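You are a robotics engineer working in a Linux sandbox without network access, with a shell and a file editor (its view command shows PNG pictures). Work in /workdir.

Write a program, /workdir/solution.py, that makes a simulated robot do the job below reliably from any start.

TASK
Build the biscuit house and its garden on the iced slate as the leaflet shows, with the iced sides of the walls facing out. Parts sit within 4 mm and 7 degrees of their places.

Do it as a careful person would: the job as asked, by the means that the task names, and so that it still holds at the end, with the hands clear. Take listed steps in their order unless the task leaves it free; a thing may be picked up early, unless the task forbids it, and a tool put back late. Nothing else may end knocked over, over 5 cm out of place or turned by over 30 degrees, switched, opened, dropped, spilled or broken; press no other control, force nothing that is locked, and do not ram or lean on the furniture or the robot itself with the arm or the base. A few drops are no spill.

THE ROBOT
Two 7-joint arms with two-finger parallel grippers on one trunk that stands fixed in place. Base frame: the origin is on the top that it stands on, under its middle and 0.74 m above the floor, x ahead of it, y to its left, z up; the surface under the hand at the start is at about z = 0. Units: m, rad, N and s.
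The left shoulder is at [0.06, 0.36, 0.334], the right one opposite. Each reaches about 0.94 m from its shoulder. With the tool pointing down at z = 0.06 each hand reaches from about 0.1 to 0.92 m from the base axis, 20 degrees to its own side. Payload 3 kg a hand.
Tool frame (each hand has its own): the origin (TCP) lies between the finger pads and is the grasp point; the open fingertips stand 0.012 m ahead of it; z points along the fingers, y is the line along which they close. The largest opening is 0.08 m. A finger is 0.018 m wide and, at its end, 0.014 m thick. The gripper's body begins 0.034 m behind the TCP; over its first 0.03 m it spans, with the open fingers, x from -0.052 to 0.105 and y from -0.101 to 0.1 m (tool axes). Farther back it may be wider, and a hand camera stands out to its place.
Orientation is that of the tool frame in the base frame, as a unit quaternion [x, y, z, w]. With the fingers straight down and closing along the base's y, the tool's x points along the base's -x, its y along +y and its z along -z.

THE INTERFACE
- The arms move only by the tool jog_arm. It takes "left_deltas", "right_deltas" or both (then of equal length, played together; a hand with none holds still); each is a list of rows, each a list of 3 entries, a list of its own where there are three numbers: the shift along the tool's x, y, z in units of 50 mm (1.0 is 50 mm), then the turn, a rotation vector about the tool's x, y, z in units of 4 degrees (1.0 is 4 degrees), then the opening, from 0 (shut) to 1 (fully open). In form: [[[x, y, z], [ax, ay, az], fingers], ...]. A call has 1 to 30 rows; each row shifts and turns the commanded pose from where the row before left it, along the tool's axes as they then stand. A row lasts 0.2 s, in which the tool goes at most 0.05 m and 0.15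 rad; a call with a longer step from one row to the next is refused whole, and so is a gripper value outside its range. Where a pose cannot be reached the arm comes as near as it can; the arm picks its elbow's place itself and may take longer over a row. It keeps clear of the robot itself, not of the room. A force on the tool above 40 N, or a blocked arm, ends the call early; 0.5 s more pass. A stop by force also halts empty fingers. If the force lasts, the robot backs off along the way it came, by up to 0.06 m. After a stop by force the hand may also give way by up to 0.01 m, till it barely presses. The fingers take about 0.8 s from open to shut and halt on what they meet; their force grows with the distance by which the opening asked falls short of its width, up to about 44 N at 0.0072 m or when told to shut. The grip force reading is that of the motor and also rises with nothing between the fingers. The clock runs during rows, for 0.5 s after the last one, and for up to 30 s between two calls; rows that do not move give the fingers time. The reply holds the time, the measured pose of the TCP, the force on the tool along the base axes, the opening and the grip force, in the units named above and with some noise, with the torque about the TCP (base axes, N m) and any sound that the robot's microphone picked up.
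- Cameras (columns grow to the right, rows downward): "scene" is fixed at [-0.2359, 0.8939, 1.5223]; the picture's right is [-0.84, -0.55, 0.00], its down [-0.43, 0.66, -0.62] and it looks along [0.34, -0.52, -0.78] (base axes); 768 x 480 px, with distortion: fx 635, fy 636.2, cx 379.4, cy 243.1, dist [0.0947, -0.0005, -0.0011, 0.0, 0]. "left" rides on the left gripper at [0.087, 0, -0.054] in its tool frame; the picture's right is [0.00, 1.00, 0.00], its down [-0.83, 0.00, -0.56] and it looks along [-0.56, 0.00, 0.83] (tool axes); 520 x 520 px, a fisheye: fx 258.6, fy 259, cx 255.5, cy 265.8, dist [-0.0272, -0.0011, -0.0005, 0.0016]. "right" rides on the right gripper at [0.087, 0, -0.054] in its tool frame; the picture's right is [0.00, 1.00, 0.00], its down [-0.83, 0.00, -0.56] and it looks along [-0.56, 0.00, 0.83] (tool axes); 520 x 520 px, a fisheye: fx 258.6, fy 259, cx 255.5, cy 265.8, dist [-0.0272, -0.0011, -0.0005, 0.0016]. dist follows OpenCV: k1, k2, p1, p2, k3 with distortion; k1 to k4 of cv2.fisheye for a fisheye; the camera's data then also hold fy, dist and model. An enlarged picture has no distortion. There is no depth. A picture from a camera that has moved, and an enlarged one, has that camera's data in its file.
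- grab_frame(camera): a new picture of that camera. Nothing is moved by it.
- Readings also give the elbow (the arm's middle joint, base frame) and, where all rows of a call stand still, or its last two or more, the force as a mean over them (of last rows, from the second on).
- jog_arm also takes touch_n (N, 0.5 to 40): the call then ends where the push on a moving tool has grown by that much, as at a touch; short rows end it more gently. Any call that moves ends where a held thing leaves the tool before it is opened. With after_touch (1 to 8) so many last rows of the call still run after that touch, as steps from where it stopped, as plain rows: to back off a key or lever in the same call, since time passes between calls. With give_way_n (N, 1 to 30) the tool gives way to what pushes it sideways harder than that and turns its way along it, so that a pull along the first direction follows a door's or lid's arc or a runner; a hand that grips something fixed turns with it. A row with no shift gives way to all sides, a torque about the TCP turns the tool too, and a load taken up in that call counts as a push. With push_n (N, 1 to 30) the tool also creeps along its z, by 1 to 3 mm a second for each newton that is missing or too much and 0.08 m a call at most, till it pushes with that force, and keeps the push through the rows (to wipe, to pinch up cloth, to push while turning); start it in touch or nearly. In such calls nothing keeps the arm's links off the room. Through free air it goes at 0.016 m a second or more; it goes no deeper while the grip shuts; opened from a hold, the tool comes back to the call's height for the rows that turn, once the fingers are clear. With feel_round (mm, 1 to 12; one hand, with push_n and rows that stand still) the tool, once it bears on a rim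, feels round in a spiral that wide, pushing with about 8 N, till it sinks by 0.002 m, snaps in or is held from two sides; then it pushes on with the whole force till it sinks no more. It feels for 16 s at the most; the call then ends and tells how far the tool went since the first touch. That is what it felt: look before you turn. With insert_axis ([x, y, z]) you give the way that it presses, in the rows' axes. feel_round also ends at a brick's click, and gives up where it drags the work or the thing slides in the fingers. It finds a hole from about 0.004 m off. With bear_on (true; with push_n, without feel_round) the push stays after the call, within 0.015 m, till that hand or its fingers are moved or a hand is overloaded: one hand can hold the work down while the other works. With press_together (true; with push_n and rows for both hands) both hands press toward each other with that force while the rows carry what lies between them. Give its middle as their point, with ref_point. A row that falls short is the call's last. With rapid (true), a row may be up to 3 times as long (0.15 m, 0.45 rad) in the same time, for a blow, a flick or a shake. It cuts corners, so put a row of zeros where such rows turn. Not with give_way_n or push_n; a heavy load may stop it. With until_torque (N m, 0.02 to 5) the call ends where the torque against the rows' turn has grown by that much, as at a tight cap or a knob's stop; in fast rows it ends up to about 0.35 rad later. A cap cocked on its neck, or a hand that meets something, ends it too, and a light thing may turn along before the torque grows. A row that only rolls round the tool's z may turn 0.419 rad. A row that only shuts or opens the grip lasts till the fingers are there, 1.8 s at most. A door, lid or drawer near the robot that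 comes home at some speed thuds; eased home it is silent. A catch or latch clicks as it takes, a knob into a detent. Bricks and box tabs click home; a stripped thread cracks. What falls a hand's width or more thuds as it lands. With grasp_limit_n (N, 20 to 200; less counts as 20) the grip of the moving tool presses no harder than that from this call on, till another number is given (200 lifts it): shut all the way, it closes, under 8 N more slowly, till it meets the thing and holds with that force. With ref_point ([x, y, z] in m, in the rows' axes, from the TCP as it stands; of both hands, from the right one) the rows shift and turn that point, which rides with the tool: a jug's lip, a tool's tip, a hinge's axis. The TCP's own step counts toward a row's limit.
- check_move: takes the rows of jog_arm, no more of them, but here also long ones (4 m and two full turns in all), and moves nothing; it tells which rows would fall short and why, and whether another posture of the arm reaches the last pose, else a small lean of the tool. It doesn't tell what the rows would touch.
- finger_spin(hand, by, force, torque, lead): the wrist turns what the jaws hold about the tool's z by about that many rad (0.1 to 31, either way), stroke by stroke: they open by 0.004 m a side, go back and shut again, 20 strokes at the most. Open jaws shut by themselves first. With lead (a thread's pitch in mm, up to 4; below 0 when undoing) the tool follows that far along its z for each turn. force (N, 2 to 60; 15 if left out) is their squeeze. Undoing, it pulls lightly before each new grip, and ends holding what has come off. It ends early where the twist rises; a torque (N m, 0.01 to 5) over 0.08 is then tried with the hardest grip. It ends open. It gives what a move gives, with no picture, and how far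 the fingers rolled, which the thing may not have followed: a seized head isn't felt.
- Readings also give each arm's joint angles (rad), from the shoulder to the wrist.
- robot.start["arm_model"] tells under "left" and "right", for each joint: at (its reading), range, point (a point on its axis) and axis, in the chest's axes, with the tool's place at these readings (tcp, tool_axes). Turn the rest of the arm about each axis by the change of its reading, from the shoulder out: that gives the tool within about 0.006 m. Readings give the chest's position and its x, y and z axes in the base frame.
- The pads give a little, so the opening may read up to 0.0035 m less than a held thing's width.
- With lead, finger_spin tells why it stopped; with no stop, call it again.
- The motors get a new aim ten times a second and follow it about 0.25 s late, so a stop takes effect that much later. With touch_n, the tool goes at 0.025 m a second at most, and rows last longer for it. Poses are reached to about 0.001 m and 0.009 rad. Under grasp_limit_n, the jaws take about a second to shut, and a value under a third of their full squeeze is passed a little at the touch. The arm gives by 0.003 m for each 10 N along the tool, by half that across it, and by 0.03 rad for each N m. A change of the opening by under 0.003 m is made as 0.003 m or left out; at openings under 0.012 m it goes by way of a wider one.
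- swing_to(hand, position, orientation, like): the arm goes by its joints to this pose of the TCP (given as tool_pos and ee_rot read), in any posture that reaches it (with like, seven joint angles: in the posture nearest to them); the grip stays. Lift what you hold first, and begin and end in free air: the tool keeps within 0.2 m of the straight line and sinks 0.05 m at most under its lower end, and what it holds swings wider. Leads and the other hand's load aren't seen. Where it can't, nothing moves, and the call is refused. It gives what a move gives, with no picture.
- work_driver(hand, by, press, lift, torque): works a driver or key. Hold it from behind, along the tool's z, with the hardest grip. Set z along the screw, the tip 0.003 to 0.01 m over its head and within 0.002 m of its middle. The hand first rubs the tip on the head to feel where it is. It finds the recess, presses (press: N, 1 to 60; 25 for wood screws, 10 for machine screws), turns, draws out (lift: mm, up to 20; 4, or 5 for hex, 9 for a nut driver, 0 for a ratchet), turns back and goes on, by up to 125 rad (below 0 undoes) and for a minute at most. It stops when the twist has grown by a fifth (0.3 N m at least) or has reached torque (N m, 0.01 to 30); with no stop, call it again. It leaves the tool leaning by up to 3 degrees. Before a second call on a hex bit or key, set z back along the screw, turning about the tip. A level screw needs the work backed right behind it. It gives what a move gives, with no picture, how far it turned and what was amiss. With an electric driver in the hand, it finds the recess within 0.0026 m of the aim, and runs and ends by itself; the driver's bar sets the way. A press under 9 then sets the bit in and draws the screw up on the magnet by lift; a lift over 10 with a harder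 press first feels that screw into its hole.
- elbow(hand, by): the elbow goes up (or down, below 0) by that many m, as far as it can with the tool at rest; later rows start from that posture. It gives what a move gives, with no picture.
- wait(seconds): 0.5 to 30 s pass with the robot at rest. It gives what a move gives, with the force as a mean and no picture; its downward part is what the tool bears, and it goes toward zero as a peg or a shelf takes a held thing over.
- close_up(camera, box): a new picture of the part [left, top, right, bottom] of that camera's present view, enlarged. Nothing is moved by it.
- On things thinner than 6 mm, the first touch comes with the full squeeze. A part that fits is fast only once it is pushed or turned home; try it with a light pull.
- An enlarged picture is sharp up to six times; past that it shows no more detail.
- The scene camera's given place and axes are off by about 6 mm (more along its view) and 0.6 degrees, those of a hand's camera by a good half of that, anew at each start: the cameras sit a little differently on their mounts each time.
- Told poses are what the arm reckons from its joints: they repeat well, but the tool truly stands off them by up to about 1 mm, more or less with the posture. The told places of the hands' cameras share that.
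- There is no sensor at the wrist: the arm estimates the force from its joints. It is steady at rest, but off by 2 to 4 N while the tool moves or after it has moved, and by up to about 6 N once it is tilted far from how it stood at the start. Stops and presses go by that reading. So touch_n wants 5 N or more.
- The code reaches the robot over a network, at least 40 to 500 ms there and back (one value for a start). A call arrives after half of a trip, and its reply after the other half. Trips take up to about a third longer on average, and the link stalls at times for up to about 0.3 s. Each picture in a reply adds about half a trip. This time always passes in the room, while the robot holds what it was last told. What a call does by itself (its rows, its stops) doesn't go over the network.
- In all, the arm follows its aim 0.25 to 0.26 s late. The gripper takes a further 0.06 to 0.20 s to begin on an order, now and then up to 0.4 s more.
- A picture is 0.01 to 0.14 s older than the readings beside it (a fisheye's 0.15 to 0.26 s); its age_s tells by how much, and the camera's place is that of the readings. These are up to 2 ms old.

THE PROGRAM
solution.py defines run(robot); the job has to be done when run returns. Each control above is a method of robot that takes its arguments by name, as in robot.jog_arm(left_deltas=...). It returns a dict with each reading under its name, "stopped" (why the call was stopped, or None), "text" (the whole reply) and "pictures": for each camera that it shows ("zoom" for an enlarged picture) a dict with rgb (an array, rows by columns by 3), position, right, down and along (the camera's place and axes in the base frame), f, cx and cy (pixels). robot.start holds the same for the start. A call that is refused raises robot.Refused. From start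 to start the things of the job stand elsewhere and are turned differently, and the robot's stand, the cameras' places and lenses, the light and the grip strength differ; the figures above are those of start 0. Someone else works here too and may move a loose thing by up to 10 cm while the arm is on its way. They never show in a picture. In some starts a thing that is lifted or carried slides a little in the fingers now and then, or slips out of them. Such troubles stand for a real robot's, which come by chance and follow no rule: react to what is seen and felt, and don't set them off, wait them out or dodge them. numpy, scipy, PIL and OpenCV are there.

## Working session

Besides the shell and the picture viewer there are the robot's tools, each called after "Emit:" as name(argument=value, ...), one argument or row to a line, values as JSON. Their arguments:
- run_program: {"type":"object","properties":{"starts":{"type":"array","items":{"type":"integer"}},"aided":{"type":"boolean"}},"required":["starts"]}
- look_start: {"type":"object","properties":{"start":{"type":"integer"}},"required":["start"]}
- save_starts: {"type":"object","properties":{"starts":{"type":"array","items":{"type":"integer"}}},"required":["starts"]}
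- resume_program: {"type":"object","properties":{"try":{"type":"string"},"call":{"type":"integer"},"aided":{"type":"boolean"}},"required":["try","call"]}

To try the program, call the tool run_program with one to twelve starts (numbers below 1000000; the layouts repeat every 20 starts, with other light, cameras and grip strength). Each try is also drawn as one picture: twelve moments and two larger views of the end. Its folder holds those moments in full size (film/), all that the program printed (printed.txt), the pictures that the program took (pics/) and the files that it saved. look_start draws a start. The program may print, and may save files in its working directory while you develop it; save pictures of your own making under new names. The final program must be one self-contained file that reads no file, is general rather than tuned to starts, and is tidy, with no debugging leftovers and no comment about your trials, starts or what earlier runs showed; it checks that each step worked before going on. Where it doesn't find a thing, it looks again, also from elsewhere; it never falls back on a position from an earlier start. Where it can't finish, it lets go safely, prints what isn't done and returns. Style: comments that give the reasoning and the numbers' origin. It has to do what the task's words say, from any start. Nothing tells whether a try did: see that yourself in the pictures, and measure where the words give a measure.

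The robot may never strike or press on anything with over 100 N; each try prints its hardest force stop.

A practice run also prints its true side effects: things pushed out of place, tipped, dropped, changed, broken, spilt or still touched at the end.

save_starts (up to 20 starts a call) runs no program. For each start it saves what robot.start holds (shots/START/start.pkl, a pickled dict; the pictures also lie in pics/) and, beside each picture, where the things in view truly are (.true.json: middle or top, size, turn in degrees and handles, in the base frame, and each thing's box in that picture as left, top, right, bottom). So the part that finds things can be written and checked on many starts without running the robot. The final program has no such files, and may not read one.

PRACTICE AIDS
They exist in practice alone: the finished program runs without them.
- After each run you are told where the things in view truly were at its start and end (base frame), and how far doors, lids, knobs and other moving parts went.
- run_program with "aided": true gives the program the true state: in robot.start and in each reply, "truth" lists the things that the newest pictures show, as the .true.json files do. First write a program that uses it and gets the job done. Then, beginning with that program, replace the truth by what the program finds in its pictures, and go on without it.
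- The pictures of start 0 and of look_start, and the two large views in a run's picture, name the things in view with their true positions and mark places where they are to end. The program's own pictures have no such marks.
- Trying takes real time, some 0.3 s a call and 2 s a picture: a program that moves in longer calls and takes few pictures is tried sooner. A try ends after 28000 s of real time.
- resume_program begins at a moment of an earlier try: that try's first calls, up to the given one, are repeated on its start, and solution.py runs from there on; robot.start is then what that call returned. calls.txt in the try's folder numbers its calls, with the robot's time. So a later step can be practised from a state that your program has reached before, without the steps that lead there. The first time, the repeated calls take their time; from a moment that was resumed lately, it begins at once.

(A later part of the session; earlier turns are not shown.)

```bash
cd /workdir && cat src/k_building.py
```

```text
# ---------------------------------------------------------------- building

TOLERANCE = 0.0032, radians(5.5)    # the task's 4 mm and 7 degrees, less what measuring may be off by
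SEATED = 0.003, radians(4)          # a part is let go only this near the end of its way
MENDABLE = 0.008, radians(31)       # a part this near its place is set right without lifting it out
# After a jam the aim is varied by about half the play of a groove, along the slate's axes.
RETRIES = [(0, 0), (0, 0), (0.0007, 0.0007), (-0.0007, -0.0007)]
AWKWARD = 4.5       # the cost of a plan with several clearances near their least
SPARE_MOVES = 24    # for staging, mending and mishaps; more than a good run ever needs


class Builder:
    def __init__(self, robot):
        by_hand = {}
        for hand in HANDS:
            by_hand[hand] = Arm(hand, robot, by_hand)
        self.arms = list(by_hand.values())
        self.scene = Scene(self.arms)
        self.pilot = Pilot(self.scene)
        self.lookout = Lookout(self.arms, self.pilot)
        self.steps = leaflet()
        self.places = [place for step in self.steps for place in step]
        self.mishaps = Trouble, robot.Refused
        self.taken_from = None      # for the part in a hand: the arm's postures, its pose and the grasp then
        self.pinched_at = []        # where the fingers have closed since they last let go of something
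        self.must_review = self.must_survey = False

    def holder(self):
        return next((arm for arm in self.arms if arm.load), None)

    def prepare(self):
        self.lookout.survey(self.places, [view for arm in self.arms for view in self.lookout.calibrate(arm)])

    def build(self):
        """Fills the places in their order. What is built is measured again after a step of several
        parts and before any mending; after a mishap the other parts are looked for anew, too."""
        for _ in range(len(self.places) + SPARE_MOVES):
            try:
                views = self.review() if self.must_review else []
                empty = [place for place in self.places if not place.part]
                if self.must_survey and empty and not self.holder():
                    self.lookout.survey(empty, views + self.lookout.all_bench_views())
                    self.must_survey = False
                place = next((place for place in self.places if not place.is_done), None)
                if not place:
                    return
                self.fill(place)
                step = next(step for step in self.steps if place in step)
                self.must_review = place.part and (not place.is_done or len(step) > 1 and place is step[-1])
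            except self.mishaps as mishap:
                print("Looking again: %s." % mishap)
                note("TROUBLE", mishap)
                self.must_review = self.must_survey = True

    def errors(self, part, place):
        return deviation(part.kind, part.pose, self.scene.slate @ place.pose)

    def plan(self, part, way, failures=()):
        holder = self.holder()
        return plan_move(self.scene, [holder] if holder else self.arms, part, self.scene.slate @ way, failures,
                         held=holder and (holder.grasp, holder.gap))

    def fill(self, place):
        """Makes one move towards filling this place."""
        holder = self.holder()
        parts = [holder.load] if holder else [part for part in self.scene.parts if not part.place]
        parts = [part for part in parts if part.kind is place.kind]
        if holder and (place.part or not parts or len(place.failures) % 2 == 0):
            return self.put_back()      # a second failure calls for a new grasp
        if place.part:
            return self.mend(place.part, place)
        if not parts:
            raise Trouble("no %s was found" % place.kind.name)
        for part in parts:
            if not holder and is_within(self.errors(part, place), MENDABLE):
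                return self.judge(part, place)
        plans = [(plan, part) for part in parts if (plan := self.plan(part, place.way, place.failures))]
        plan, part = min(plans, key=lambda choice: choice[0].cost, default=(None, parts[0]))
        if not (holder or plan or part.is_upright) and part.kind.colours == "biscuit":
            if offer := plan_handover(self.scene, self.arms, part, self.scene.slate @ place.way, place.failures):
                return self.grip(offer, part) and self.deliver(self.hand_over(offer, place), place)
        if not holder and (not plan or plan.cost > AWKWARD) and self.ease(part, place, plan):
            return
        if not plan:
            if not holder:
                raise Trouble("no grasp suits the %s" % place.kind.name)
            return self.put_back()
        note("PLAN", part.kind.name, plan.arm.hand, round(plan.cost, 2), show(plan.grasp))
        if holder or self.grip(plan, part):
            self.deliver(plan, place)

    def deliver(self, plan, place):
        place.failures.append((plan.arm, plan.grasp))       # it counts as one until it has worked
        self.carry(plan)
        self.put(plan, place, place.way)
        place.failures.pop()

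    def hand_over(self, offer, place):
        """Passes the fallen biscuit that one hand has just gripped to the other hand; gives that one's plan."""
        giver, taker, part = offer.arm, offer.arm.other, offer.arm.load
        note("OFFER", part.kind.name, giver.hand, round(offer.cost, 2), show(offer.grasp), show(offer.sequel.grasp))
        place.failures.append((giver, offer.grasp))
        self.carry(offer)
        self.lookout.gauge_aloft(giver)
        if part.kind is WALL and part.pose[2, 1] > 0 and self.lookout.is_upside_down(giver):
            (postures, pose, grasp), flip = self.taken_from, turned(WALL, np.eye(4), pi * Y)
            giver.grasp, self.taken_from = flip @ giver.grasp, (postures, pose @ flip, flip @ grasp)
        offer = plan_handover(self.scene, self.arms, part, self.scene.slate @ place.way, ())
        taker.set_fingers(TAKING_GAP)
        if not (offer and self.pilot.visit(giver, offer.putting) and self.pilot.go(taker, offer.sequel.taking[0])):
            raise Trouble("the hands can't meet")
        plan, away = offer.sequel, shift(z=-STAND_OFF)
        note("TAKE", round(offer.cost, 2), show(offer.grasp), show(plan.grasp))
        for distance in (0.03, 0.0):
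            taker.rest()
            tool = self.lookout.offered(giver)[0] @ plan.grasp
            taker.move(tool @ shift(z=-0.025), tool @ shift(z=-distance), pace=SLOW, guard=GUARD)
        if apart(taker.pose, tool)[0] < 0.004:
            taker.pinch([0])
        note(" took", taker.gap, show(inv(tool) @ taker.pose))
        if not 0.002 < taker.gap < plan.width + 0.004:
            taker.set_fingers(TAKING_GAP)
            taker.move(taker.pose @ away, pace=SLOW)
            raise Trouble("the other hand did not get hold of the %s" % part.kind.name)
        giver.load, taker.load, taker.hold = None, part, (taker.gap, taker.squeeze)
        taker.grasp, self.taken_from = plan.grasp, (plan.putting, self.scene.slate @ place.pose, plan.grasp)
        giver.set_fingers(offer.opening)
        for arm in (giver, taker):
            arm.move(arm.pose @ shift(z=-0.02), pace=SLOW)
            arm.move(arm.pose @ shift(z=0.02) @ away)
        place.failures.pop()
        return plan

    def mend(self, part, place):
        """Takes a part that sits a little off, lifts it by 2 mm and sets it right."""
        way = [raised(place.pose, 0.002)] * 2 + [place.pose]
        plan = self.plan(part, way)
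        note("MEND", part.kind.name, np.round(self.errors(part, place), 4), plan and (plan.arm.hand, round(plan.cost, 2), show(plan.grasp)))
        place.mendings += 1 if plan else 2
        if not plan:
            self.judge(part, place)
        elif self.grip(plan, part):
            self.put(plan, place, way)

    def ease(self, part, place, awkward_plan):
        """Prepares a part that no grasp brings to its place, or only an awkward one: it is set down
        elsewhere, a neighbour is taken out of the way, or it is drawn into the open. Tells whether
        one of these was tried."""
        scene = self.scene

        def is_easier():
            plan = self.plan(part, place.way)
            return plan and (not awkward_plan or plan.cost < awkward_plan.cost - 1)

        if part.kind is STICK and abs(part.pose[2, 2]) < 0.1:       # either end may be its top
            scene.lay(part, turned(STICK, part.pose, pi * X))
            if is_easier():
                return True
        if part.kind is ROLL and self.draw_out(part, is_easier) or not awkward_plan and self.stage(part, is_easier):
            return True
        neighbours = sorted((p for p in scene.parts if p.kind.is_loose and not p.place and p is not part
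                             and norm(p.middle - part.middle) < 0.15 + part.kind.radius),
                            key=lambda p: norm(p.middle - part.middle))
        for neighbour in neighbours:
            scene.parts.remove(neighbour)
            is_in_the_way = is_easier()
            scene.parts.append(neighbour)
            if is_in_the_way and self.stage(neighbour, is_easier):
                return True
        place.drags += 1
        if part.kind in STARS and place.drags <= (3 if awkward_plan else 6) and self.drag(part):
            return True
        # It may take more than one neighbour to make room.
        return not awkward_plan and any(self.stage(p, lambda: norm(p.middle - part.middle) > 0.2) for p in neighbours)

    def stage(self, part, is_helpful):
        """Moves a part to a free spot, upright or as it lies, if there is one where that helps."""
        scene, kind, start = self.scene, part.kind, part.pose
        lowest = apply(start, kind.mesh.points)[:, 2].min()
        stances = [np.eye(4)] * (kind.is_loose or kind in (ROOF, ROLL))
        stances += [turn(a * Z) @ shift(*-start[:3, 3]) @ raised(start, start[2, 3] - lowest)
                    for a in around(6) if kind.is_round and not part.is_upright]
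        for spot, stance in itertools.product(scene.free_spots(part)[:4], stances):
            stop = shift(*spot) @ stance
            plan = self.plan(part, [inv(scene.slate) @ raised(stop, height) for height in (0.015, 0.006, 0.001)])
            scene.lay(part, stop)
            helps, part.pose = plan and plan.cost < AWKWARD and is_helpful(), start
            if helps:
                note("STAGE", kind.name, plan.arm.hand, round(plan.cost, 2), np.round(spot, 3), show(plan.grasp))
                if self.grip(plan, part):
                    self.lift(plan.arm)
                    self.set_down(plan.putting, plan.arm.kinematics.forward(plan.putting[-1])[0][0])
                return True
        return False

    def draw_out(self, part, is_helpful):
        """Draws the roll along its rests by an end, if that helps: a light pinch there would not carry it.
        Once past the farther rest, it tips down to the board by about 6 degrees."""
        scene, start = self.scene, part.pose
        is_on_rests = part.is_upright and start[2, 3] - scene.floor(part.middle) > ROLL.rest / 2
        for length in (0.055, -0.055, 0.032, -0.032):
            stop = shift(*length * level(yaw_of(start))) @ start
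            way = [raised(pose, 0.001) for pose in (start, blend(start, stop, 0.5), stop)]
            plan = plan_move(scene, self.arms, part, way, grips=roll_grips(math.copysign(0.055, length)))
            tipped = turn(is_on_rests * np.sign(length * (abs(length) - ROLL_RESTS)) * radians(6) * Y)
            scene.lay(part, stop @ tipped)
            helps, part.pose = plan and is_helpful(), start
            if helps:
                note("DRAW", plan.arm.hand, round(plan.cost, 2), length, show(plan.grasp))
                if self.grip(plan, part):
                    arm = plan.arm
                    arm.move(*(pose @ inv(start) @ arm.pose for pose in way), pace=SLOW, guard=2 * GUARD)
                    scene.lay(part, raised(arm.pose @ inv(arm.grasp), -0.002) @ tipped)
                    scene.parts.append(part)
                    self.let_go(arm, plan.opening)
                return True
        return False

    def drag(self, part):
        """Draws a star into the open with one fingertip; tells whether there was a way to try that."""
        plan, step = plan_drag(self.scene, self.arms, part)
        if not plan:
            return False
        note("DRAG", part.kind.name, plan.arm.hand, round(plan.cost, 2), step.round(3), show(part.pose @ plan.grasp))
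        arm = plan.arm
        self.approach(plan, part, raised(part.pose @ plan.grasp, APPROACH))
        tool = part.pose @ plan.grasp
        self.descend(arm, raised(tool, 0.008), part)
        arm.move(raised(tool, -0.004), pace=CREEP, guard=GUARD)
        note(" touch", show(inv(shift(*tool[:3, 3])) @ shift(*arm.pose[:3, 3])))
        pressed = raised(arm.pose, -0.0012)     # about 5 N, by the arm's give
        arm.move(pressed, shift(*step) @ pressed, pace=SLOW, guard=3 * GUARD)
        part.pose = shift(*arm.pose[:2, 3] - pressed[:2, 3]) @ part.pose
        arm.move(raised(arm.pose, APPROACH))
        self.must_survey = True
        return True

    def approach(self, plan, part, tool, pinches=()):
        """Brings the hand to this pose over the part, and measures the part from there."""
        is_there = self.pilot.visit(plan.arm, plan.taking)
        if is_there and pinches:
            plan.arm.set_exactly(pinches[-1] + round(plan.opening - pinches[-1], 3))
        else:
            plan.arm.opening = plan.opening
        if not (is_there and (plan.arm.move(tool) or plan.arm.move(tool, pace=SLOW, guard=GUARD))):
            self.scene.dead_ends.append((plan.arm, tool))
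            raise Trouble("the way to the %s is blocked" % part.kind.name)
        if not self.lookout.confirm(plan.arm, part):
            raise Trouble("the %s is no longer where it was seen" % part.kind.name)

    def descend(self, arm, tool, part):
        """The last of the way to a part. The force reading may jump by itself, but not twice at one spot."""
        if not any(arm.move(tool, pace=SLOW, guard=GUARD) or apart(arm.pose, tool)[0] < 0.002 for _ in range(2)):
            self.scene.dead_ends.append((arm, tool))
            arm.move(backed_off(arm.pose, APPROACH))
            raise Trouble("the hand met something on its way to the %s" % part.kind.name)

    def grip(self, plan, part):
        """Closes the fingers on the part. Gives False if it lies so differently that the plan is void."""
        arm, planned, name = plan.arm, part.pose, part.kind.name
        # Each pinch that has left the part lying here makes the next one deeper.
        deeper = 0.0003 * sum(norm(spot - part.middle) < 0.005 for spot in self.pinched_at)
        pinches = [plan.width - short - deeper for short in part.kind.pinches]
        self.approach(plan, part, backed_off(part.pose @ plan.grasp, APPROACH), pinches)
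        tool = part.pose @ plan.grasp
        if part.kind in (STICK, SNOWMAN) and part.is_upright:       # its own turn doesn't matter
            tool = shift(*part.pose[:3, 3] - planned[:3, 3]) @ planned @ plan.grasp
        solids = self.scene.solids(without=part).grown(-0.001)      # measuring again shifts it by about that
        if not is_within(apart(tool, planned @ plan.grasp), (0.006, radians(8))) \
                or np.isinf(crowding([tool], arm.opening, solids, part.solids)):
            return False
        arm.move(backed_off(tool, 0.025))
        arm.settle(backed_off(tool, 0.025), 0.0007)
        self.descend(arm, tool, part)
        arm.pinch(pinches or [0])
        note(" grip", round(arm.gap, 4), plan.width, show(inv(tool) @ arm.pose))
        if not 0.8 * plan.width - 0.003 < arm.gap < plan.width + 0.004:
            self.let_go(arm, plan.opening)
            raise Trouble("the fingers did not get hold of the %s" % name)
        arm.load, arm.grasp, arm.hold = part, inv(part.pose) @ arm.pose, (arm.gap, arm.squeeze)
        self.taken_from = plan.taking, part.pose, arm.grasp
        self.pinched_at.append(part.middle)
        self.scene.parts.remove(part)
        if part.place:
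            part.place.part, part.place = None, None
        return True

    def lift(self, arm):
        """Draws the part slowly out of its rack, and takes it up to the top of the hand's way down."""
        top = arm.kinematics.forward(self.taken_from[0][0])[0][0]
        if arm.pose[2, 3] < top[2, 3] - 0.025:
            arm.move(raised(arm.pose, 0.02), pace=SLOW)
            arm.move(raised(arm.pose, top[2, 3] - arm.pose[2, 3]))

    def carry(self, plan):
        self.lift(plan.arm)
        if not self.pilot.visit(plan.arm, plan.putting):
            raise Trouble("the way to the slate is blocked")

    def let_go(self, arm, opening):
        arm.load, self.pinched_at = None, []
        arm.set_fingers(max(opening, 0.016))
        arm.move(backed_off(arm.pose, 0.025), pace=SLOW)
        arm.move(backed_off(arm.pose, APPROACH - 0.025))

    def put_back(self):
        """Returns the part in the hand to where it was taken. The hand finds its old pose more exactly
        than a picture tells the grasp, so that only counts where the part has clearly slid."""
        postures, pose, grasp = self.taken_from
        if not is_within(apart(grasp, self.holder().grasp), (0.004, radians(4))):
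            grasp = self.holder().grasp
        self.set_down(postures, raised(pose @ grasp, 0.001))

    def set_down(self, postures, tool):
        """Sets the part in the hand down on the bench, or into its rack, at this pose of the tool."""
        arm = self.holder()
        part = arm.load
        note("SET DOWN", part.kind.name)
        if not self.pilot.visit(arm, postures):
            raise Trouble("the way to the bench is blocked")
        arm.move(raised(tool, min(0.09, arm.pose[2, 3] - tool[2, 3])))
        if arm.move(raised(tool, 0.025), pace=SLOW, guard=GUARD):
            arm.settle(raised(tool, 0.025))
        if not arm.move(tool, pace=CREEP, guard=GUARD) and not part.kind.is_loose:
            arm.feel_in()
        self.scene.lay(part, arm.pose @ inv(arm.grasp))
        self.scene.parts.append(part)
        self.let_go(arm, arm.gap + 2 * RELEASE_ROOM + 0.002)

    def put(self, plan, place, way):
        """Lowers the part in the hand along this way, lets it go at its end and looks at it there."""
        arm, part, scene = plan.arm, plan.arm.load, self.scene
        kind = part.kind
        planned = arm.kinematics.forward(plan.putting[-1])[0][0]

        def tool_at(pose):
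            return min((scene.slate @ pose @ turn(angle * Z) @ arm.grasp for angle in kind.turns),
                       key=lambda tool: apart(tool, planned)[1])

        def is_at(pose, limits):
            return is_within(apart(arm.pose, tool_at(pose)), limits)

        def bring(*poses, pace=SLOW):
            """A part that sits far otherwise than planned would take the hand among the other things."""
            if not is_within(apart(tool_at(end), planned), (0.025, radians(20))) \
                    or np.isinf(crowding([backed_off(tool_at(end), 0.002)], arm.gap + 0.002, scene.solids())):
                raise Trouble("the %s has shifted in the fingers" % kind.name)
            return arm.move(*map(tool_at, poses), pace=pace, guard=None if pace == FAST else GUARD)

        *upper, hover, mouth, end = way
        self.lookout.post_watcher(arm, Part(kind, scene.slate @ place.pose), np.r_[[arm.joints], plan.putting])
        self.lookout.gauge(arm, is_known=False)
        if arm.pose[2, 3] > tool_at(way[0])[2, 3] + 0.02 and not bring(raised(way[0], 0.015), pace=FAST):
            raise Trouble("the way down to the slate is blocked")
        for pose in upper:
            bring(pose)
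        for offset in RETRIES:
            for _ in range(3):
                bring(hover)
                views = self.lookout.gauge(arm)
                if is_at(hover, (0.002, radians(2))):
                    break
            aim = shift(*offset) @ self.stick_offset(place, views)
            bring(aim @ mouth)
            arm.settle(tool_at(aim @ mouth))
            bring(aim @ blend(mouth, end, min(1, 0.010 / apart(mouth, end)[0])), end, pace=CREEP)
            if place.is_slot and arm.pose[2, 3] > tool_at(end)[2, 3] + 0.003:
                arm.feel_in()
            self.lookout.gauge(arm)
            note(" seated", kind.name, show(inv(tool_at(end) @ inv(arm.grasp)) @ part.pose))
            if is_within(deviation(kind, part.pose, scene.slate @ end), SEATED):
                break
            arm.move(raised(arm.pose, mouth[2, 3] - (inv(scene.slate) @ part.pose)[2, 3]), pace=SLOW)
        else:
            raise Trouble("the %s does not go into its place" % kind.name)
        if not place.is_slot and not is_at(end, (0.001, radians(1.5))):
            arm.move(tool_at(end), pace=CREEP, guard=GUARD)
        part.pose = scene.slate @ place.pose @ inv(end) @ inv(scene.slate) @ arm.pose @ inv(arm.grasp)
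        scene.parts.append(part)
        self.let_go(arm, arm.gap + 2 * RELEASE_ROOM + 0.002)
        if not self.lookout.inspect(arm, part, place):
            raise Trouble("the %s did not stay in its place" % kind.name)
        self.judge(part, place)

    def stick_offset(self, place, views):
        """For a part of the tree: how far the stick's top leans off the socket, in the slate's frame."""
        stick = self.scene.trunk()
        if not (stick and place.is_in_tree):
            return np.eye(4)
        solids = self.scene.part_solids(stick) + self.holder().load.solids + SLATE_SOLIDS.at(self.scene.slate)
        upright = self.scene.slate @ shift(*SOCKET, SEAT)
        pose, agreed = refine(STICK, upright, views, [0.0003, 0.0003, 0.0003, 0.03, 0.03, 1e-6], solids,
                              frame=upright @ shift(z=0.006))
        keep("stick", STICK, pose, views, solids)
        top = apply(inv(upright) @ pose, (STICK_TOP - SEAT) * Z)
        note(" stick", round(agreed, 2), (1000 * top).round(1))
        return shift(*top[:2])

    def judge(self, part, place):
        """Counts a place as done if its part sits well, or if it sits near and mending has been tried enough."""
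        errors = self.errors(part, place)
        place.part, part.place = (part, place) if is_within(errors, MENDABLE) else (None, None)
        place.is_done = is_within(errors, MENDABLE if place.mendings > 1 else TOLERANCE)
        note(" JUDGE", part.kind.name, show(inv(self.scene.slate @ place.pose) @ part.pose), np.round(errors, 4), place.is_done)

    def review(self):
        """Measures all that is built from several sides, and opens the places again where it is amiss.
        Walls under a roof and the lower parts of the tree can't be seen, but they can't have been
        moved either. Gives the views."""
        if self.holder():
            self.pilot.go(self.holder(), PARKING[0])
        views = self.lookout.slate_views()
        built = [place for place in self.places if place.part]
        for i, place in enumerate(built):
            if any(p.is_in_tree and place.is_in_tree or (p.kind, place.kind) == (ROOF, WALL) for p in built[i + 1:]):
                continue
            if self.lookout.remeasure(place.part, place, views):
                self.judge(place.part, place)
            else:
                self.scene.parts.remove(place.part)
                place.part, place.is_done, self.must_survey = None, False, True
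        self.must_review = False
        return views

    def finish(self):
        """Lets go of what is still held, takes the hands away and tells what is amiss."""
        try:
            if self.holder():
                self.put_back()
            for arm in self.arms:
                self.pilot.go(arm, PARKING[0])
        except self.mishaps as mishap:
            print("While clearing away: %s." % mishap)
        for place in self.places:
            if not place.part:
                print("Not done: the %s is not in its place." % place.kind.name)
            elif not is_within(errors := self.errors(place.part, place), TOLERANCE):
                print("In doubt: the %s seems %.1f mm and %.0f degrees off."
                      % (place.kind.name, 1000 * errors[0], math.degrees(errors[1])))


def run(robot):
    builder = Builder(robot)
    try:
        builder.prepare()
        builder.build()
    except builder.mishaps as mishap:
        print("Stopped: %s." % mishap)
    builder.finish()
```

```bash
cd /workdir && cat src/g_parts.py
```

```text
# ---------------------------------------------------------------- measuring a part

def outline(kind, pose, view):
    """Points, tangents and outward directions of the part's outline in this view, in its own frame."""
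    mesh = kind.mesh
    sight = apply(inv(pose), view.position) - mesh.points
    rim = ((mesh.normals_a * sight).sum(1) > 0) != ((mesh.normals_b * sight).sum(1) > 0)
    return mesh.points[rim], mesh.tangents[rim], (mesh.normals_a + mesh.normals_b)[rim]


def silhouette(kind, pose, view):
    mask = np.zeros(view.rgb.shape[:2], np.uint8)
    corners = view.project(apply(pose, np.concatenate(kind.mesh.faces)))
    corners = np.int32(16 * np.clip(corners, -2000, 2000))
    for face in np.split(corners, np.cumsum([len(f) for f in kind.mesh.faces])[:-1]):
        cv2.fillPoly(mask, [face], 1, shift=4)
    return mask


def match_part(kind, pose, view, reach, solids):
    """Looks for the part's outline within `reach` (m): steps in colour that have its colour inside.
    On a roof it also looks for the piping: bright lines about 2 mm wide."""
    points, tangents, outward = outline(kind, pose, view)
    rim, R, size = len(points), pose[:3, :3].T, view.pixel_size(apply(pose, kind.middle))
    reach = max(1.5, reach / size)
    layers = [np.float32(view.rgb), view.likeness(kind.colours)]
    if kind is ROOF and unit(view.position - pose[:3, 3]) @ pose[:3, 2] > 0.2:
        points, tangents = np.r_[points, ROOF_PIPING[0]], np.r_[tangents, ROOF_PIPING[1]]
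        outward = np.r_[outward, np.cross(ROOF_PIPING[1], Z)]
        fine, broad = (cv2.GaussianBlur(layers[0][..., 2], (0, 0), max(0.5, 0.0005 / size) * k) for k in (1, 3))
        layers.append(fine - broad)
    pixels, normals, offsets, values = profiles(view, np.dstack(layers), apply(pose, points), tangents @ R,
                                                outward @ R, reach)
    own = cv2.blur(values[..., 3], (3, 1))
    inside, outside = np.roll(own, 5, 1), np.roll(own, -5, 1)
    strength = norm(slope(values[..., :3]), axis=2) * inside * (1 - 0.8 * outside) / 2
    strength[rim:] = values[rim:, :, -1] / 3
    seen = view.sees(apply(pose, points), solids)
    seen[:rim] &= sample(silhouette(kind, pose, view), pixels + 2 * normals)[:rim] == 0
    return Matches(view, pose, points[seen], pixels[seen], normals[seen], offsets, strength[seen], reach)


def refine(kind, pose, views, spreads, solids, frame=None):
    """Fits the part's outline in all views; gives its pose and how well they agree with it.
    `spreads` are the shifts and turns to be expected in `frame` (by default at the part's middle)."""
    frame = pose @ shift(*kind.middle) if frame is None else frame
    in_frame, spreads = inv(frame) @ pose, np.array(spreads)
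    six = best_guess([match_part(kind, pose, view, 0.007, solids) for view in views],
                     lambda six: [frame @ nudge(six) @ in_frame] * len(views), spreads)
    for reach in (0.002, 0.0013, 0.001):
        matches = [match_part(kind, frame @ nudge(six) @ in_frame, view, reach, solids) for view in views]
        six = solve(lambda six: np.concatenate([softened(m.misses(frame @ nudge(six) @ in_frame)) for m in matches]),
                    spreads, six)
    pose = frame @ nudge(six) @ in_frame
    return pose, agreement(matches, pose)


def search(kind, poses, shifts, views, solids):
    """Tries each pose at each shift. Gives the best score and pose; a score of 1 means the part's
    colour all along the inside of its outline and nowhere outside."""
    scores, counts = np.zeros((len(poses), len(shifts))), np.zeros((len(poses), 1))
    for view in views:
        middle = apply(poses[0], kind.middle)
        size = view.pixel_size(middle)
        image = cv2.GaussianBlur(view.likeness(kind.colours), (0, 0), max(0.7, 0.001 / size))
        moves = (view.project(middle + shifts) - view.project(middle))[:, None]
        for i, pose in enumerate(poses):
            edge = outline(kind, pose, view)
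            points, tangents, outward = (a[::len(a) // 50 + 1] @ pose[:3, :3].T for a in edge)
            pixels, normals = edge_normals(view, points + pose[:3, 3], tangents, outward)
            seen = view.is_open(pixels) & ~solids.hide(view.position, points + pose[:3, 3])
            pixels, across = pixels[seen] + moves, max(1.5, 0.002 / size) * normals[seen]
            scores[i] += (sample(image, pixels - across) - sample(image, pixels + across)).sum(1)
            counts[i] += seen.sum()
    scores /= np.maximum(counts, 20)
    i, j = np.unravel_index(scores.argmax(), scores.shape)
    return scores[i, j], shift(*shifts[j]) @ poses[i]


def lattice(*axes):
    return np.stack(np.meshgrid(*axes), -1).reshape(-1, 3)


def disc(middle, radius):
    return middle + radius * np.array([X, Y, -X, -Y])


def steps(half, step):
    return np.arange(-half, half + step / 2, step)


def deviation(kind, pose, goal):
    """How far a part's middle is from where it should be, and by what angle it is turned from that."""
    length = norm(apply(pose, kind.middle) - apply(goal, kind.middle))
    if kind.is_round:
        return length, math.acos(min(1.0, pose[:3, 2] @ goal[:3, 2]))
    return length, min(apart(pose, goal @ turn(angle * Z))[1] for angle in kind.turns)


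def quality(kind, pose, agreed, views, solids):
    """0.4 to 0.7 for a part where it is, under 0.3 for any other fit."""
    return agreed * search(kind, [pose], np.zeros((1, 3)), views, solids)[0]


# ---------------------------------------------------------------- finding things on the bench

LAYERS = np.arange(0, 0.13, 0.005)      # a fallen part may lie as high up as on the roof


def evidence(views, colours, heights, known=()):
    """How well all views agree that these colours lie at this height (or at each of several) over each
    spot of the bench. A view counts by the number of its pixels there, and not where it shows a known part."""
    total, weights = np.zeros((2, np.size(heights), *BENCH.shape[:2]), np.float32)
    for view in views:
        unexplained = 1 - sum((silhouette(part.kind, part.pose, view) for part in known), np.uint8(0)).clip(0, 1)
        image = np.dstack(np.broadcast_arrays(view.likeness(colours), np.float32(unexplained)))
        sharpness = (view.lens.focal[0] / ((BENCH - view.position) ** 2).sum(2)) ** 2
        for i, height in enumerate(np.ravel(heights)):
            values, seen = from_above(view, image, height)
            weights[i] += (weight := seen * values[..., 1] * sharpness)
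            total[i] += weight * np.log(0.15 + 0.85 * values[..., 0])
    return np.where(weights > 1, (np.exp(total / np.maximum(weights, 1)) - 0.15) / 0.85, 0).squeeze()


def likely_spots(kind, image, area, count):
    """The poses at which the part's footprint fits that evidence best."""
    def pattern(x, y):
        distance = kind.solids.distance(np.dstack([x, y, 0 * x + kind.slice]))
        inside, ring = distance < 0.0005, (distance > 0.004) & (distance < 0.010)
        return inside / inside.sum() - ring / ring.sum()

    turns = [0.0] if len(kind.turns) > 2 else np.radians(np.arange(0, 180, 4))
    scores, yaws = match_pattern(image, pattern, turns, kind.radius + 0.012)
    scores[~area], spots = 0, []
    while len(spots) < count and scores.max() > 0.1:
        spots.append(best_spot(scores, yaws))
        scores[kind.solids.at(spots[-1]).distance(BENCH + kind.slice * Z) < 0.012] = 0
    return spots


def fallen_poses(kind, volume, area, heights, count):
    """The poses, however tilted, at which the evidence in all LAYERS is high inside the part and low just
    outside its edges. Many random poses are set down on the `heights` of the bench, and the best climb on."""
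    mesh, chance, trials = kind.mesh, np.random.default_rng(0), 9000
    some = chance.choice(len(mesh.points), 80)
    points, outward = mesh.points[some] - kind.middle, unit(mesh.normals_a + mesh.normals_b)[some]
    probes = np.r_[(points - 0.003 * outward) * np.resize([1, 0.6], (80, 1)), points + 0.006 * outward, points]
    cell, volume = np.array([CELL, CELL, LAYERS[1]]), np.dstack(volume).copy()
    inner = np.pad((volume * area[..., None])[1:-1, 1:-1, :-1], [(1, 1), (1, 1), (0, 1)])

    def rest_and_score(turns, middles):
        x, y, z = (np.float32(probes) @ np.float32(np.swapaxes(turns, 1, 2) / cell)
                   + np.float32((middles[:, None] - BENCH[0, 0]) / cell)).T
        spots = np.ravel_multi_index(np.int32([x + 0.5, y + 0.5]), area.shape, "clip")
        lift = (heights.take(spots[160:]) / cell[2] - z[160:]).max(0)
        middles[:, 2] += lift * cell[2]
        cells = spots * len(LAYERS) + np.int32(z + lift + 0.5).clip(0, len(LAYERS) - 1)
        return inner.take(cells[:80]).mean(0) - volume.take(cells[80:160]).mean(0)

    odds = np.float64(inner.ravel()) ** 3 + 1e-12
    middles = BENCH[0, 0] + cell * np.c_[np.unravel_index(chance.choice(odds.size, trials, p=odds / odds.sum()),
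                                                         volume.shape)]
    turns = Rotation.from_quat(chance.normal(size=(trials, 4))).as_matrix()
    scores = rest_and_score(turns, middles)
    for width, kept in zip(np.geomspace(1, 0.08, 14), np.int32(np.geomspace(600, 60, 14))):
        best = np.argsort(-scores)[:kept].repeat(trials // kept)
        turns = Rotation.from_rotvec(0.3 * width * chance.normal(size=(len(best), 3))).as_matrix() @ turns[best]
        middles = middles[best] + 0.008 * width * chance.normal(size=(len(best), 3))
        scores = rest_and_score(turns, middles)
        best = scores.reshape(kept, -1).argmax(1) + np.arange(kept) * (trials // kept)
        turns, middles, scores = turns[best], middles[best], scores[best]
    poses = []
    for i in np.argsort(-scores):
        pose = shift(*middles[i]) @ turn(rotvec_of(turns[i])) @ shift(*-kind.middle)
        if len(poses) < count and not any(is_within(deviation(kind, pose, other), (0.01, 0.3)) for other in poses):
            note("fallen", kind.name, scores[i].round(2), middles[i].round(3), pose[:3, 2].round(2))
            poses.append(pose)
    return poses


def share_of(colours, points, views):
    return np.mean([sample(view.likeness(colours), view.project(points)) * view.sees(points) for view in views])


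def turned(kind, pose, rotvec):
    """The part's pose after a turn about its middle, in its own axes."""
    return pose @ shift(*kind.middle) @ turn(rotvec) @ shift(*-kind.middle)


def slightly_turned(kind, pose):
    degrees = ([0, -15, 15, 30] if kind in STARS else [0, -15, 15] if kind is TIP
               else [0] if kind.is_round else [0, -3, 3, -6, 6])
    return [pose @ turn(radians(angle) * Z) for angle in degrees]


def stances_at(kind, spot, at_step):
    """The ways the part may rest at a spot, as lists of poses: upright first; then, for a loose
    part, lying on its side or (a star) leaning on a board's edge."""
    upright = slightly_turned(kind, raised(spot, kind.rest))
    if not kind.is_loose or kind in STARS and not at_step:
        return [upright]
    if kind.is_round:
        lying = shift(z=kind.mesh.points[:, 0].max()) @ ALONG_X @ shift(*-kind.middle)
        return [upright, [spot @ turn(yaw * Z) @ lying for yaw in around(12)]]
    leaning = [spot @ turn(a * Z) @ shift(z=0.005) @ turn(0.35 * Y) @ turn(-a * Z) for a in around(6)]
    return [upright, [pose for lean in leaning for pose in slightly_turned(kind, lean)]]


def examine(kind, stances, views, solids):
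    """The best fit of this kind of part near any of these stances, as (quality, pose)."""
    middle = apply(stances[0][0], kind.slice * Z)
    views = sorted((v for v in views if v.sees(middle[None])[0]), key=lambda v: v.pixel_size(middle))[:5]
    solids = solids.near(middle, 0.15)
    shifts = lattice(steps(0.009, 0.003), steps(0.009, 0.003), [0])
    best = 0.0, stances[0][0]
    for rank, poses in enumerate(stances if views else []):
        score, pose = search(kind, poses, shifts, views, solids + kind.rack_under(poses[0]))
        for _ in range(0 if kind.is_loose else 2):      # a long part's spot may be far off along it
            score, pose = search(kind, slightly_turned(kind, pose), shifts, views, solids + kind.rack_under(pose))
        if score > max(0.12, 0.8 * best[0]):
            lift, tilt = (0.0005, 0.02) if pose[2, 2] > 0.999 else (0.005, 0.2)
            for _ in range(1 if kind.is_loose or tilt < 0.1 else 2):
                pose, agreed = refine(kind, pose, views, [0.005, 0.005, lift, tilt, tilt, 0.1],
                                      solids + kind.rack_under(pose))
            rating = quality(kind, pose, agreed, views, solids + kind.rack_under(pose)) * (0.9 if rank else 1)
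            best = max(best, (rating, pose), key=lambda fit: fit[0])
    return best


def decoration(part, views, solids):
    """The shares of icing and of red on a biscuit's front (first row) and back, and the icing's mean
    height over a wall's middle."""
    x, z = (a.ravel() for a in np.meshgrid(steps(0.033, 0.001), steps(0.018, 0.001)))
    rows = []
    for side in (-1, 1):
        points = apply(part.pose, WALL.middle + np.c_[x, np.full(x.size, side * 0.004), z])
        totals = np.array([0, 0, 0, 100.0])
        for view in views:
            facing = unit(view.position - part.middle) @ part.pose[:3, 1] * side
            if facing > 0.15:
                seen = view.sees(points, solids)
                white, red = (sample(view.likeness(name), view.project(points)) * seen for name in ("sugar", "red"))
                weight = facing * (0.001 / view.pixel_size(part.middle)) ** 2
                totals += weight * np.array([white.sum(), red.sum(), white @ z, seen.sum()])
        rows.append(totals[:3] / [totals[3], totals[3], totals[0] + 1])
    return np.hsplit(np.array(rows), [2])


def find_boards(views):
    """The two boards that the parts come on, by their paler wood."""
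    def pattern(x, y):
        inside = within(x, y, BOARD_HALF) & ~within(x, y, BOARD_HALF, -0.015)
        band = within(x, y, BOARD_HALF, 0.015) & ~within(x, y, BOARD_HALF)
        return inside / inside.sum() - band / band.sum()

    paler = evidence(views, "board", BOARD_TOP) - evidence(views, "table", BOARD_TOP)
    scores, yaws = match_pattern(paler, pattern, np.radians(np.arange(0, 180, 1.5)), 0.215)
    return [best_spot(np.where(side * BENCH[..., 1] > 0, scores, -1), yaws) for side in (1, -1)]


def find_table_edges(views, boards):
    """The y at which the table's wood ends, going outwards from the left and from the right board."""
    xs, ys = BENCH[:, 0, 0], BENCH[0, :, 1]
    is_wood = np.median(evidence(views, "table board wafer biscuit", 0.0)[(0.15 < xs) & (xs < 0.5)], 0) > 0.25
    return [side * np.min(side * ys[~is_wood & (side * (ys - board[1, 3]) > BOARD_HALF[1] + 0.03)], initial=0.66)
            for side, board in zip((1, -1), boards)]


# ---------------------------------------------------------------- what stands where

class Part:
    def __init__(self, kind, pose):
        self.kind, self.pose = kind, pose
        self.place = None       # set once it sits at its place on the slate

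    @property
    def middle(self):
        return apply(self.pose, self.kind.middle)

    @property
    def solids(self):
        return self.kind.solids.at(self.pose)

    @property
    def is_upright(self):
        return is_upright(self.pose)


def furniture(far, right):
    """The fixed things round the bench, measured from the boards' far edge and the table's right one."""
    return union([
        box((-1, 1), (-1, -0.009), (0, 0.109)), box((-1, 1), (-1, -0.07), (0, 0.28)),     # counter, things on it
        box((0.20, 1), (-1, 0.17), (0, 2)),                                               # wall
        box((0, 1), (-1, 0), (0.54, 2)), box((0.06, 1), (-1, -0.05), (0.42, 2)),          # shelves, brackets
        box((0.05, 0.25), (0.09, 0.24), (0, 0.045)), box((0.09, 0.25), (0.24, 0.33), (0, 0.045)),     # cloth
        box((0.010, 0.25), (0.33, 0.62), (0, 0.085)),                                     # basket
        box((0, 0.1), (0.62, 1.07), (0, 0.305)).at(shift(0.035) @ turn(radians(31) * Y))  # leaflet
    ]).at(shift(far, right))


class Scene:
    """All that is known to stand on and round the bench."""

    def __init__(self, arms):
        # The arms' columns are 0.085 in radius, and the robot keeps its hands 0.025 away from them.
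        self.columns = MAST + union(post(0.108, (0, 0.4)).at(shift(*arm.kinematics.shoulder[:2])) for arm in arms)
        self.slate, self.boards, self.racks, self.parts = None, [], Solids(), []
        self.dead_ends = []     # the poses that an arm has failed to reach, each with that arm
        self.area = self.left_edge = None       # the spots of the bench where a part may lie, and its end
        # Until the bench has been seen, the hands stay high and away from its far side and its right.
        self.room = union([box((0, 1.2), 1.2, (-0.1, 0.13)), box((0.58, 1.2), 1.2, (0, 0.27)),
                           box(1.2, (-1.2, -0.54), (0, 0.28)), box((0.65, 1.2), (-1.2, -0.30), (0, 2)),
                           box((0.45, 1.2), (-1.2, -0.50), (0.54, 2))])

    def read_bench(self, views):
        self.boards = find_boards(views)
        self.left_edge, right = find_table_edges(views, self.boards)
        self.room = furniture(max(board[0, 3] for board in self.boards) + BOARD_HALF[0], right)
        self.area = (self.room + self.columns.grown(-0.02)).distance(BENCH + 0.02 * Z) > 0
        self.area &= BENCH[..., 1] < self.left_edge
        self.room += box(1.2, 1.2, (-0.1, 0))

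    def set_slate(self, pose):
        """What is built moves with the slate."""
        for part in self.parts:
            if part.place:
                part.pose = pose @ inv(self.slate) @ part.pose
        self.slate = pose

    def solids(self, without=None):
        """Everything but the part in a hand and the one given."""
        return union([self.room, self.racks] + [box(*BOARD_HALF, (0, BOARD_TOP)).at(b) for b in self.boards]
                     + ([] if self.slate is None else [SLATE_SOLIDS.at(self.slate)]) + [self.part_solids(without)])

    def part_solids(self, without=None):
        return union(part.solids for part in self.parts if part is not without)

    def trunk(self):
        """The stick, once it stands in its socket."""
        return next((part for part in self.parts if part.place and part.kind is STICK), None)

    def floor(self, points):
        """The height of table, board or icing under a point, or under each of several."""
        tops = [(board, BOARD_HALF, BOARD_TOP) for board in self.boards] + [(self.slate, ICING_HALF, ICING_TOP)]
        return np.max([top * within(*apply(inv(pose), points).T[:2], half) for pose, half, top in tops], 0)

    def lay(self, part, pose):
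        """Takes a measured pose. A tilt of a few degrees is noise or play in a rack, and so are a few
        millimetres between it and the floor. Of all poses that look the same, a part gets the most upright
        one; if it is round and lies, the one with a level y axis, to be gripped along that."""
        kind = part.kind
        if kind is ROLL:
            pose = turned(kind, pose, -math.atan2(pose[2, 1], pose[2, 2]) * X)
        elif kind in STARS + [STICK] and pose[2, 2] < -0.1:
            pose = turned(kind, pose, pi * X)
        part.pose = pose
        if part.is_upright:
            part.pose = planar(*part.middle, yaw_of(pose)) @ shift(*-kind.middle)
        elif kind.is_round:
            part.pose = pose @ turn(math.atan2(pose[2, 1], pose[2, 0]) * Z)
        points = apply(part.pose, kind.mesh.points)
        over = (points[:, 2] - np.minimum(self.floor(points), self.floor(part.middle))).min()
        if over < 0.003 or abs(over - kind.rest) < 0.003:
            part.pose = raised(part.pose, kind.rest * (over >= 0.003) - over)

    def free_spots(self, part):
        """Level spots on the bench with the most room round them, where both hands work at ease."""
        solids, spots = self.solids(without=part) + self.columns, []
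        radius = norm((apply(part.pose, part.kind.mesh.points) - part.middle)[:, :2], axis=1).max() + 0.015
        for point in lattice(np.arange(0.21, 0.47, 0.02), np.arange(-0.52, 0.53, 0.02), [0.0]):
            floors = set(self.floor(disc(point, radius)))
            point[2] = max(floors)
            low, high = solids.above(point[2] + 0.002).distance(point + np.outer([0.004, 0.06], Z))
            if len(floors) == 1 and point[2] < ICING_TOP and low > radius and point[1] + 2 * radius < self.left_edge:
                spots.append((min(low, 0.07) + min(high, 0.15), tuple(point)))
        best = []
        for _, point in sorted(spots, reverse=True):
            if all(math.dist(point, other) > 0.07 for other in best):
                best.append(point)
        return best

    def likely_stances(self, kinds, views):
        """Where the colours seen on the bench suggest these parts, as (kind, stances)."""
        maps = {}
        for kind in dict.fromkeys(kinds):
            key = kind.colours, kind.slice + kind.rest + (BOARD_TOP / 2 if kind.is_loose else BOARD_TOP)
            if key not in maps:
                maps[key] = evidence(views, *key, [p for p in self.parts if p.kind.colours == kind.colours])
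            # Any dark speck resembles the thin stick, while nothing else is as green as a star.
            count = sum(k.colours == kind.colours for k in kinds) + (15 if kind is STICK else 1 if kind in STARS else 3)
            for spot in likely_spots(kind, maps[key], self.area, count):
                at_step = len(set(self.floor(disc(spot[:3, 3], kind.radius + 0.006)))) > 1
                yield kind, stances_at(kind, raised(spot, self.floor(spot[:3, 3])), at_step)

    def fallen_stances(self, kinds, views):
        """The same for parts that may lie in any way, even on other things."""
        heights = self.floor(BENCH).T.copy()
        skin = (self.racks + SLATE_SOLIDS.at(self.slate) + self.part_solids()).grown(-0.001).skin(0.002)
        np.maximum.at(heights.ravel(), np.ravel_multi_index(np.int32((skin - BENCH[0, 0]) / CELL + 0.5).T[:2],
                                                           heights.shape, "clip"), skin[:, 2])
        for kind in dict.fromkeys(kinds):
            for pose in fallen_poses(kind, evidence(views, kind.colours, LAYERS, self.parts), self.area, heights, 6):
                sides = [pose, turned(kind, pose, pi * Y)]
                if kind is ROOF:        # only its knob tells which side is which
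                    sides = [max(sides, key=lambda side: share_of("red", apply(side, [KNOB * Z]), views))]
                yield kind, [[side] for side in sides[:2 if kind is FENCE else 1]]

    def find(self, kinds, candidates, views, least):
        """Adds as many of these parts as it finds with at least this quality; a kind may come twice.
        The best fits choose first, so that no wall is taken for a piece of a gable, nor a small
        star for a large one."""
        taken = self.part_solids()
        fits = [(*examine(kind, stances, views, taken), kind) for kind, stances in candidates if kind in kinds]
        found, missing = [], list(kinds)
        for rating, pose, kind in sorted(fits, key=lambda fit: -fit[0]):
            part = Part(kind, pose)
            is_new = kind in missing and self.part_solids(self.trunk()).distance(part.middle) > 0.003
            note("fit", kind.name, round(rating, 2), pose[:3, 3].round(4), is_new and rating > least)
            if is_new and rating > least:
                self.lay(part, pose)
                found.append(part)
                missing.remove(kind)
                self.parts.append(part)
                if self.floor(part.middle) == BOARD_TOP:
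                    self.racks += kind.rack_under(part.pose)
        return found
```

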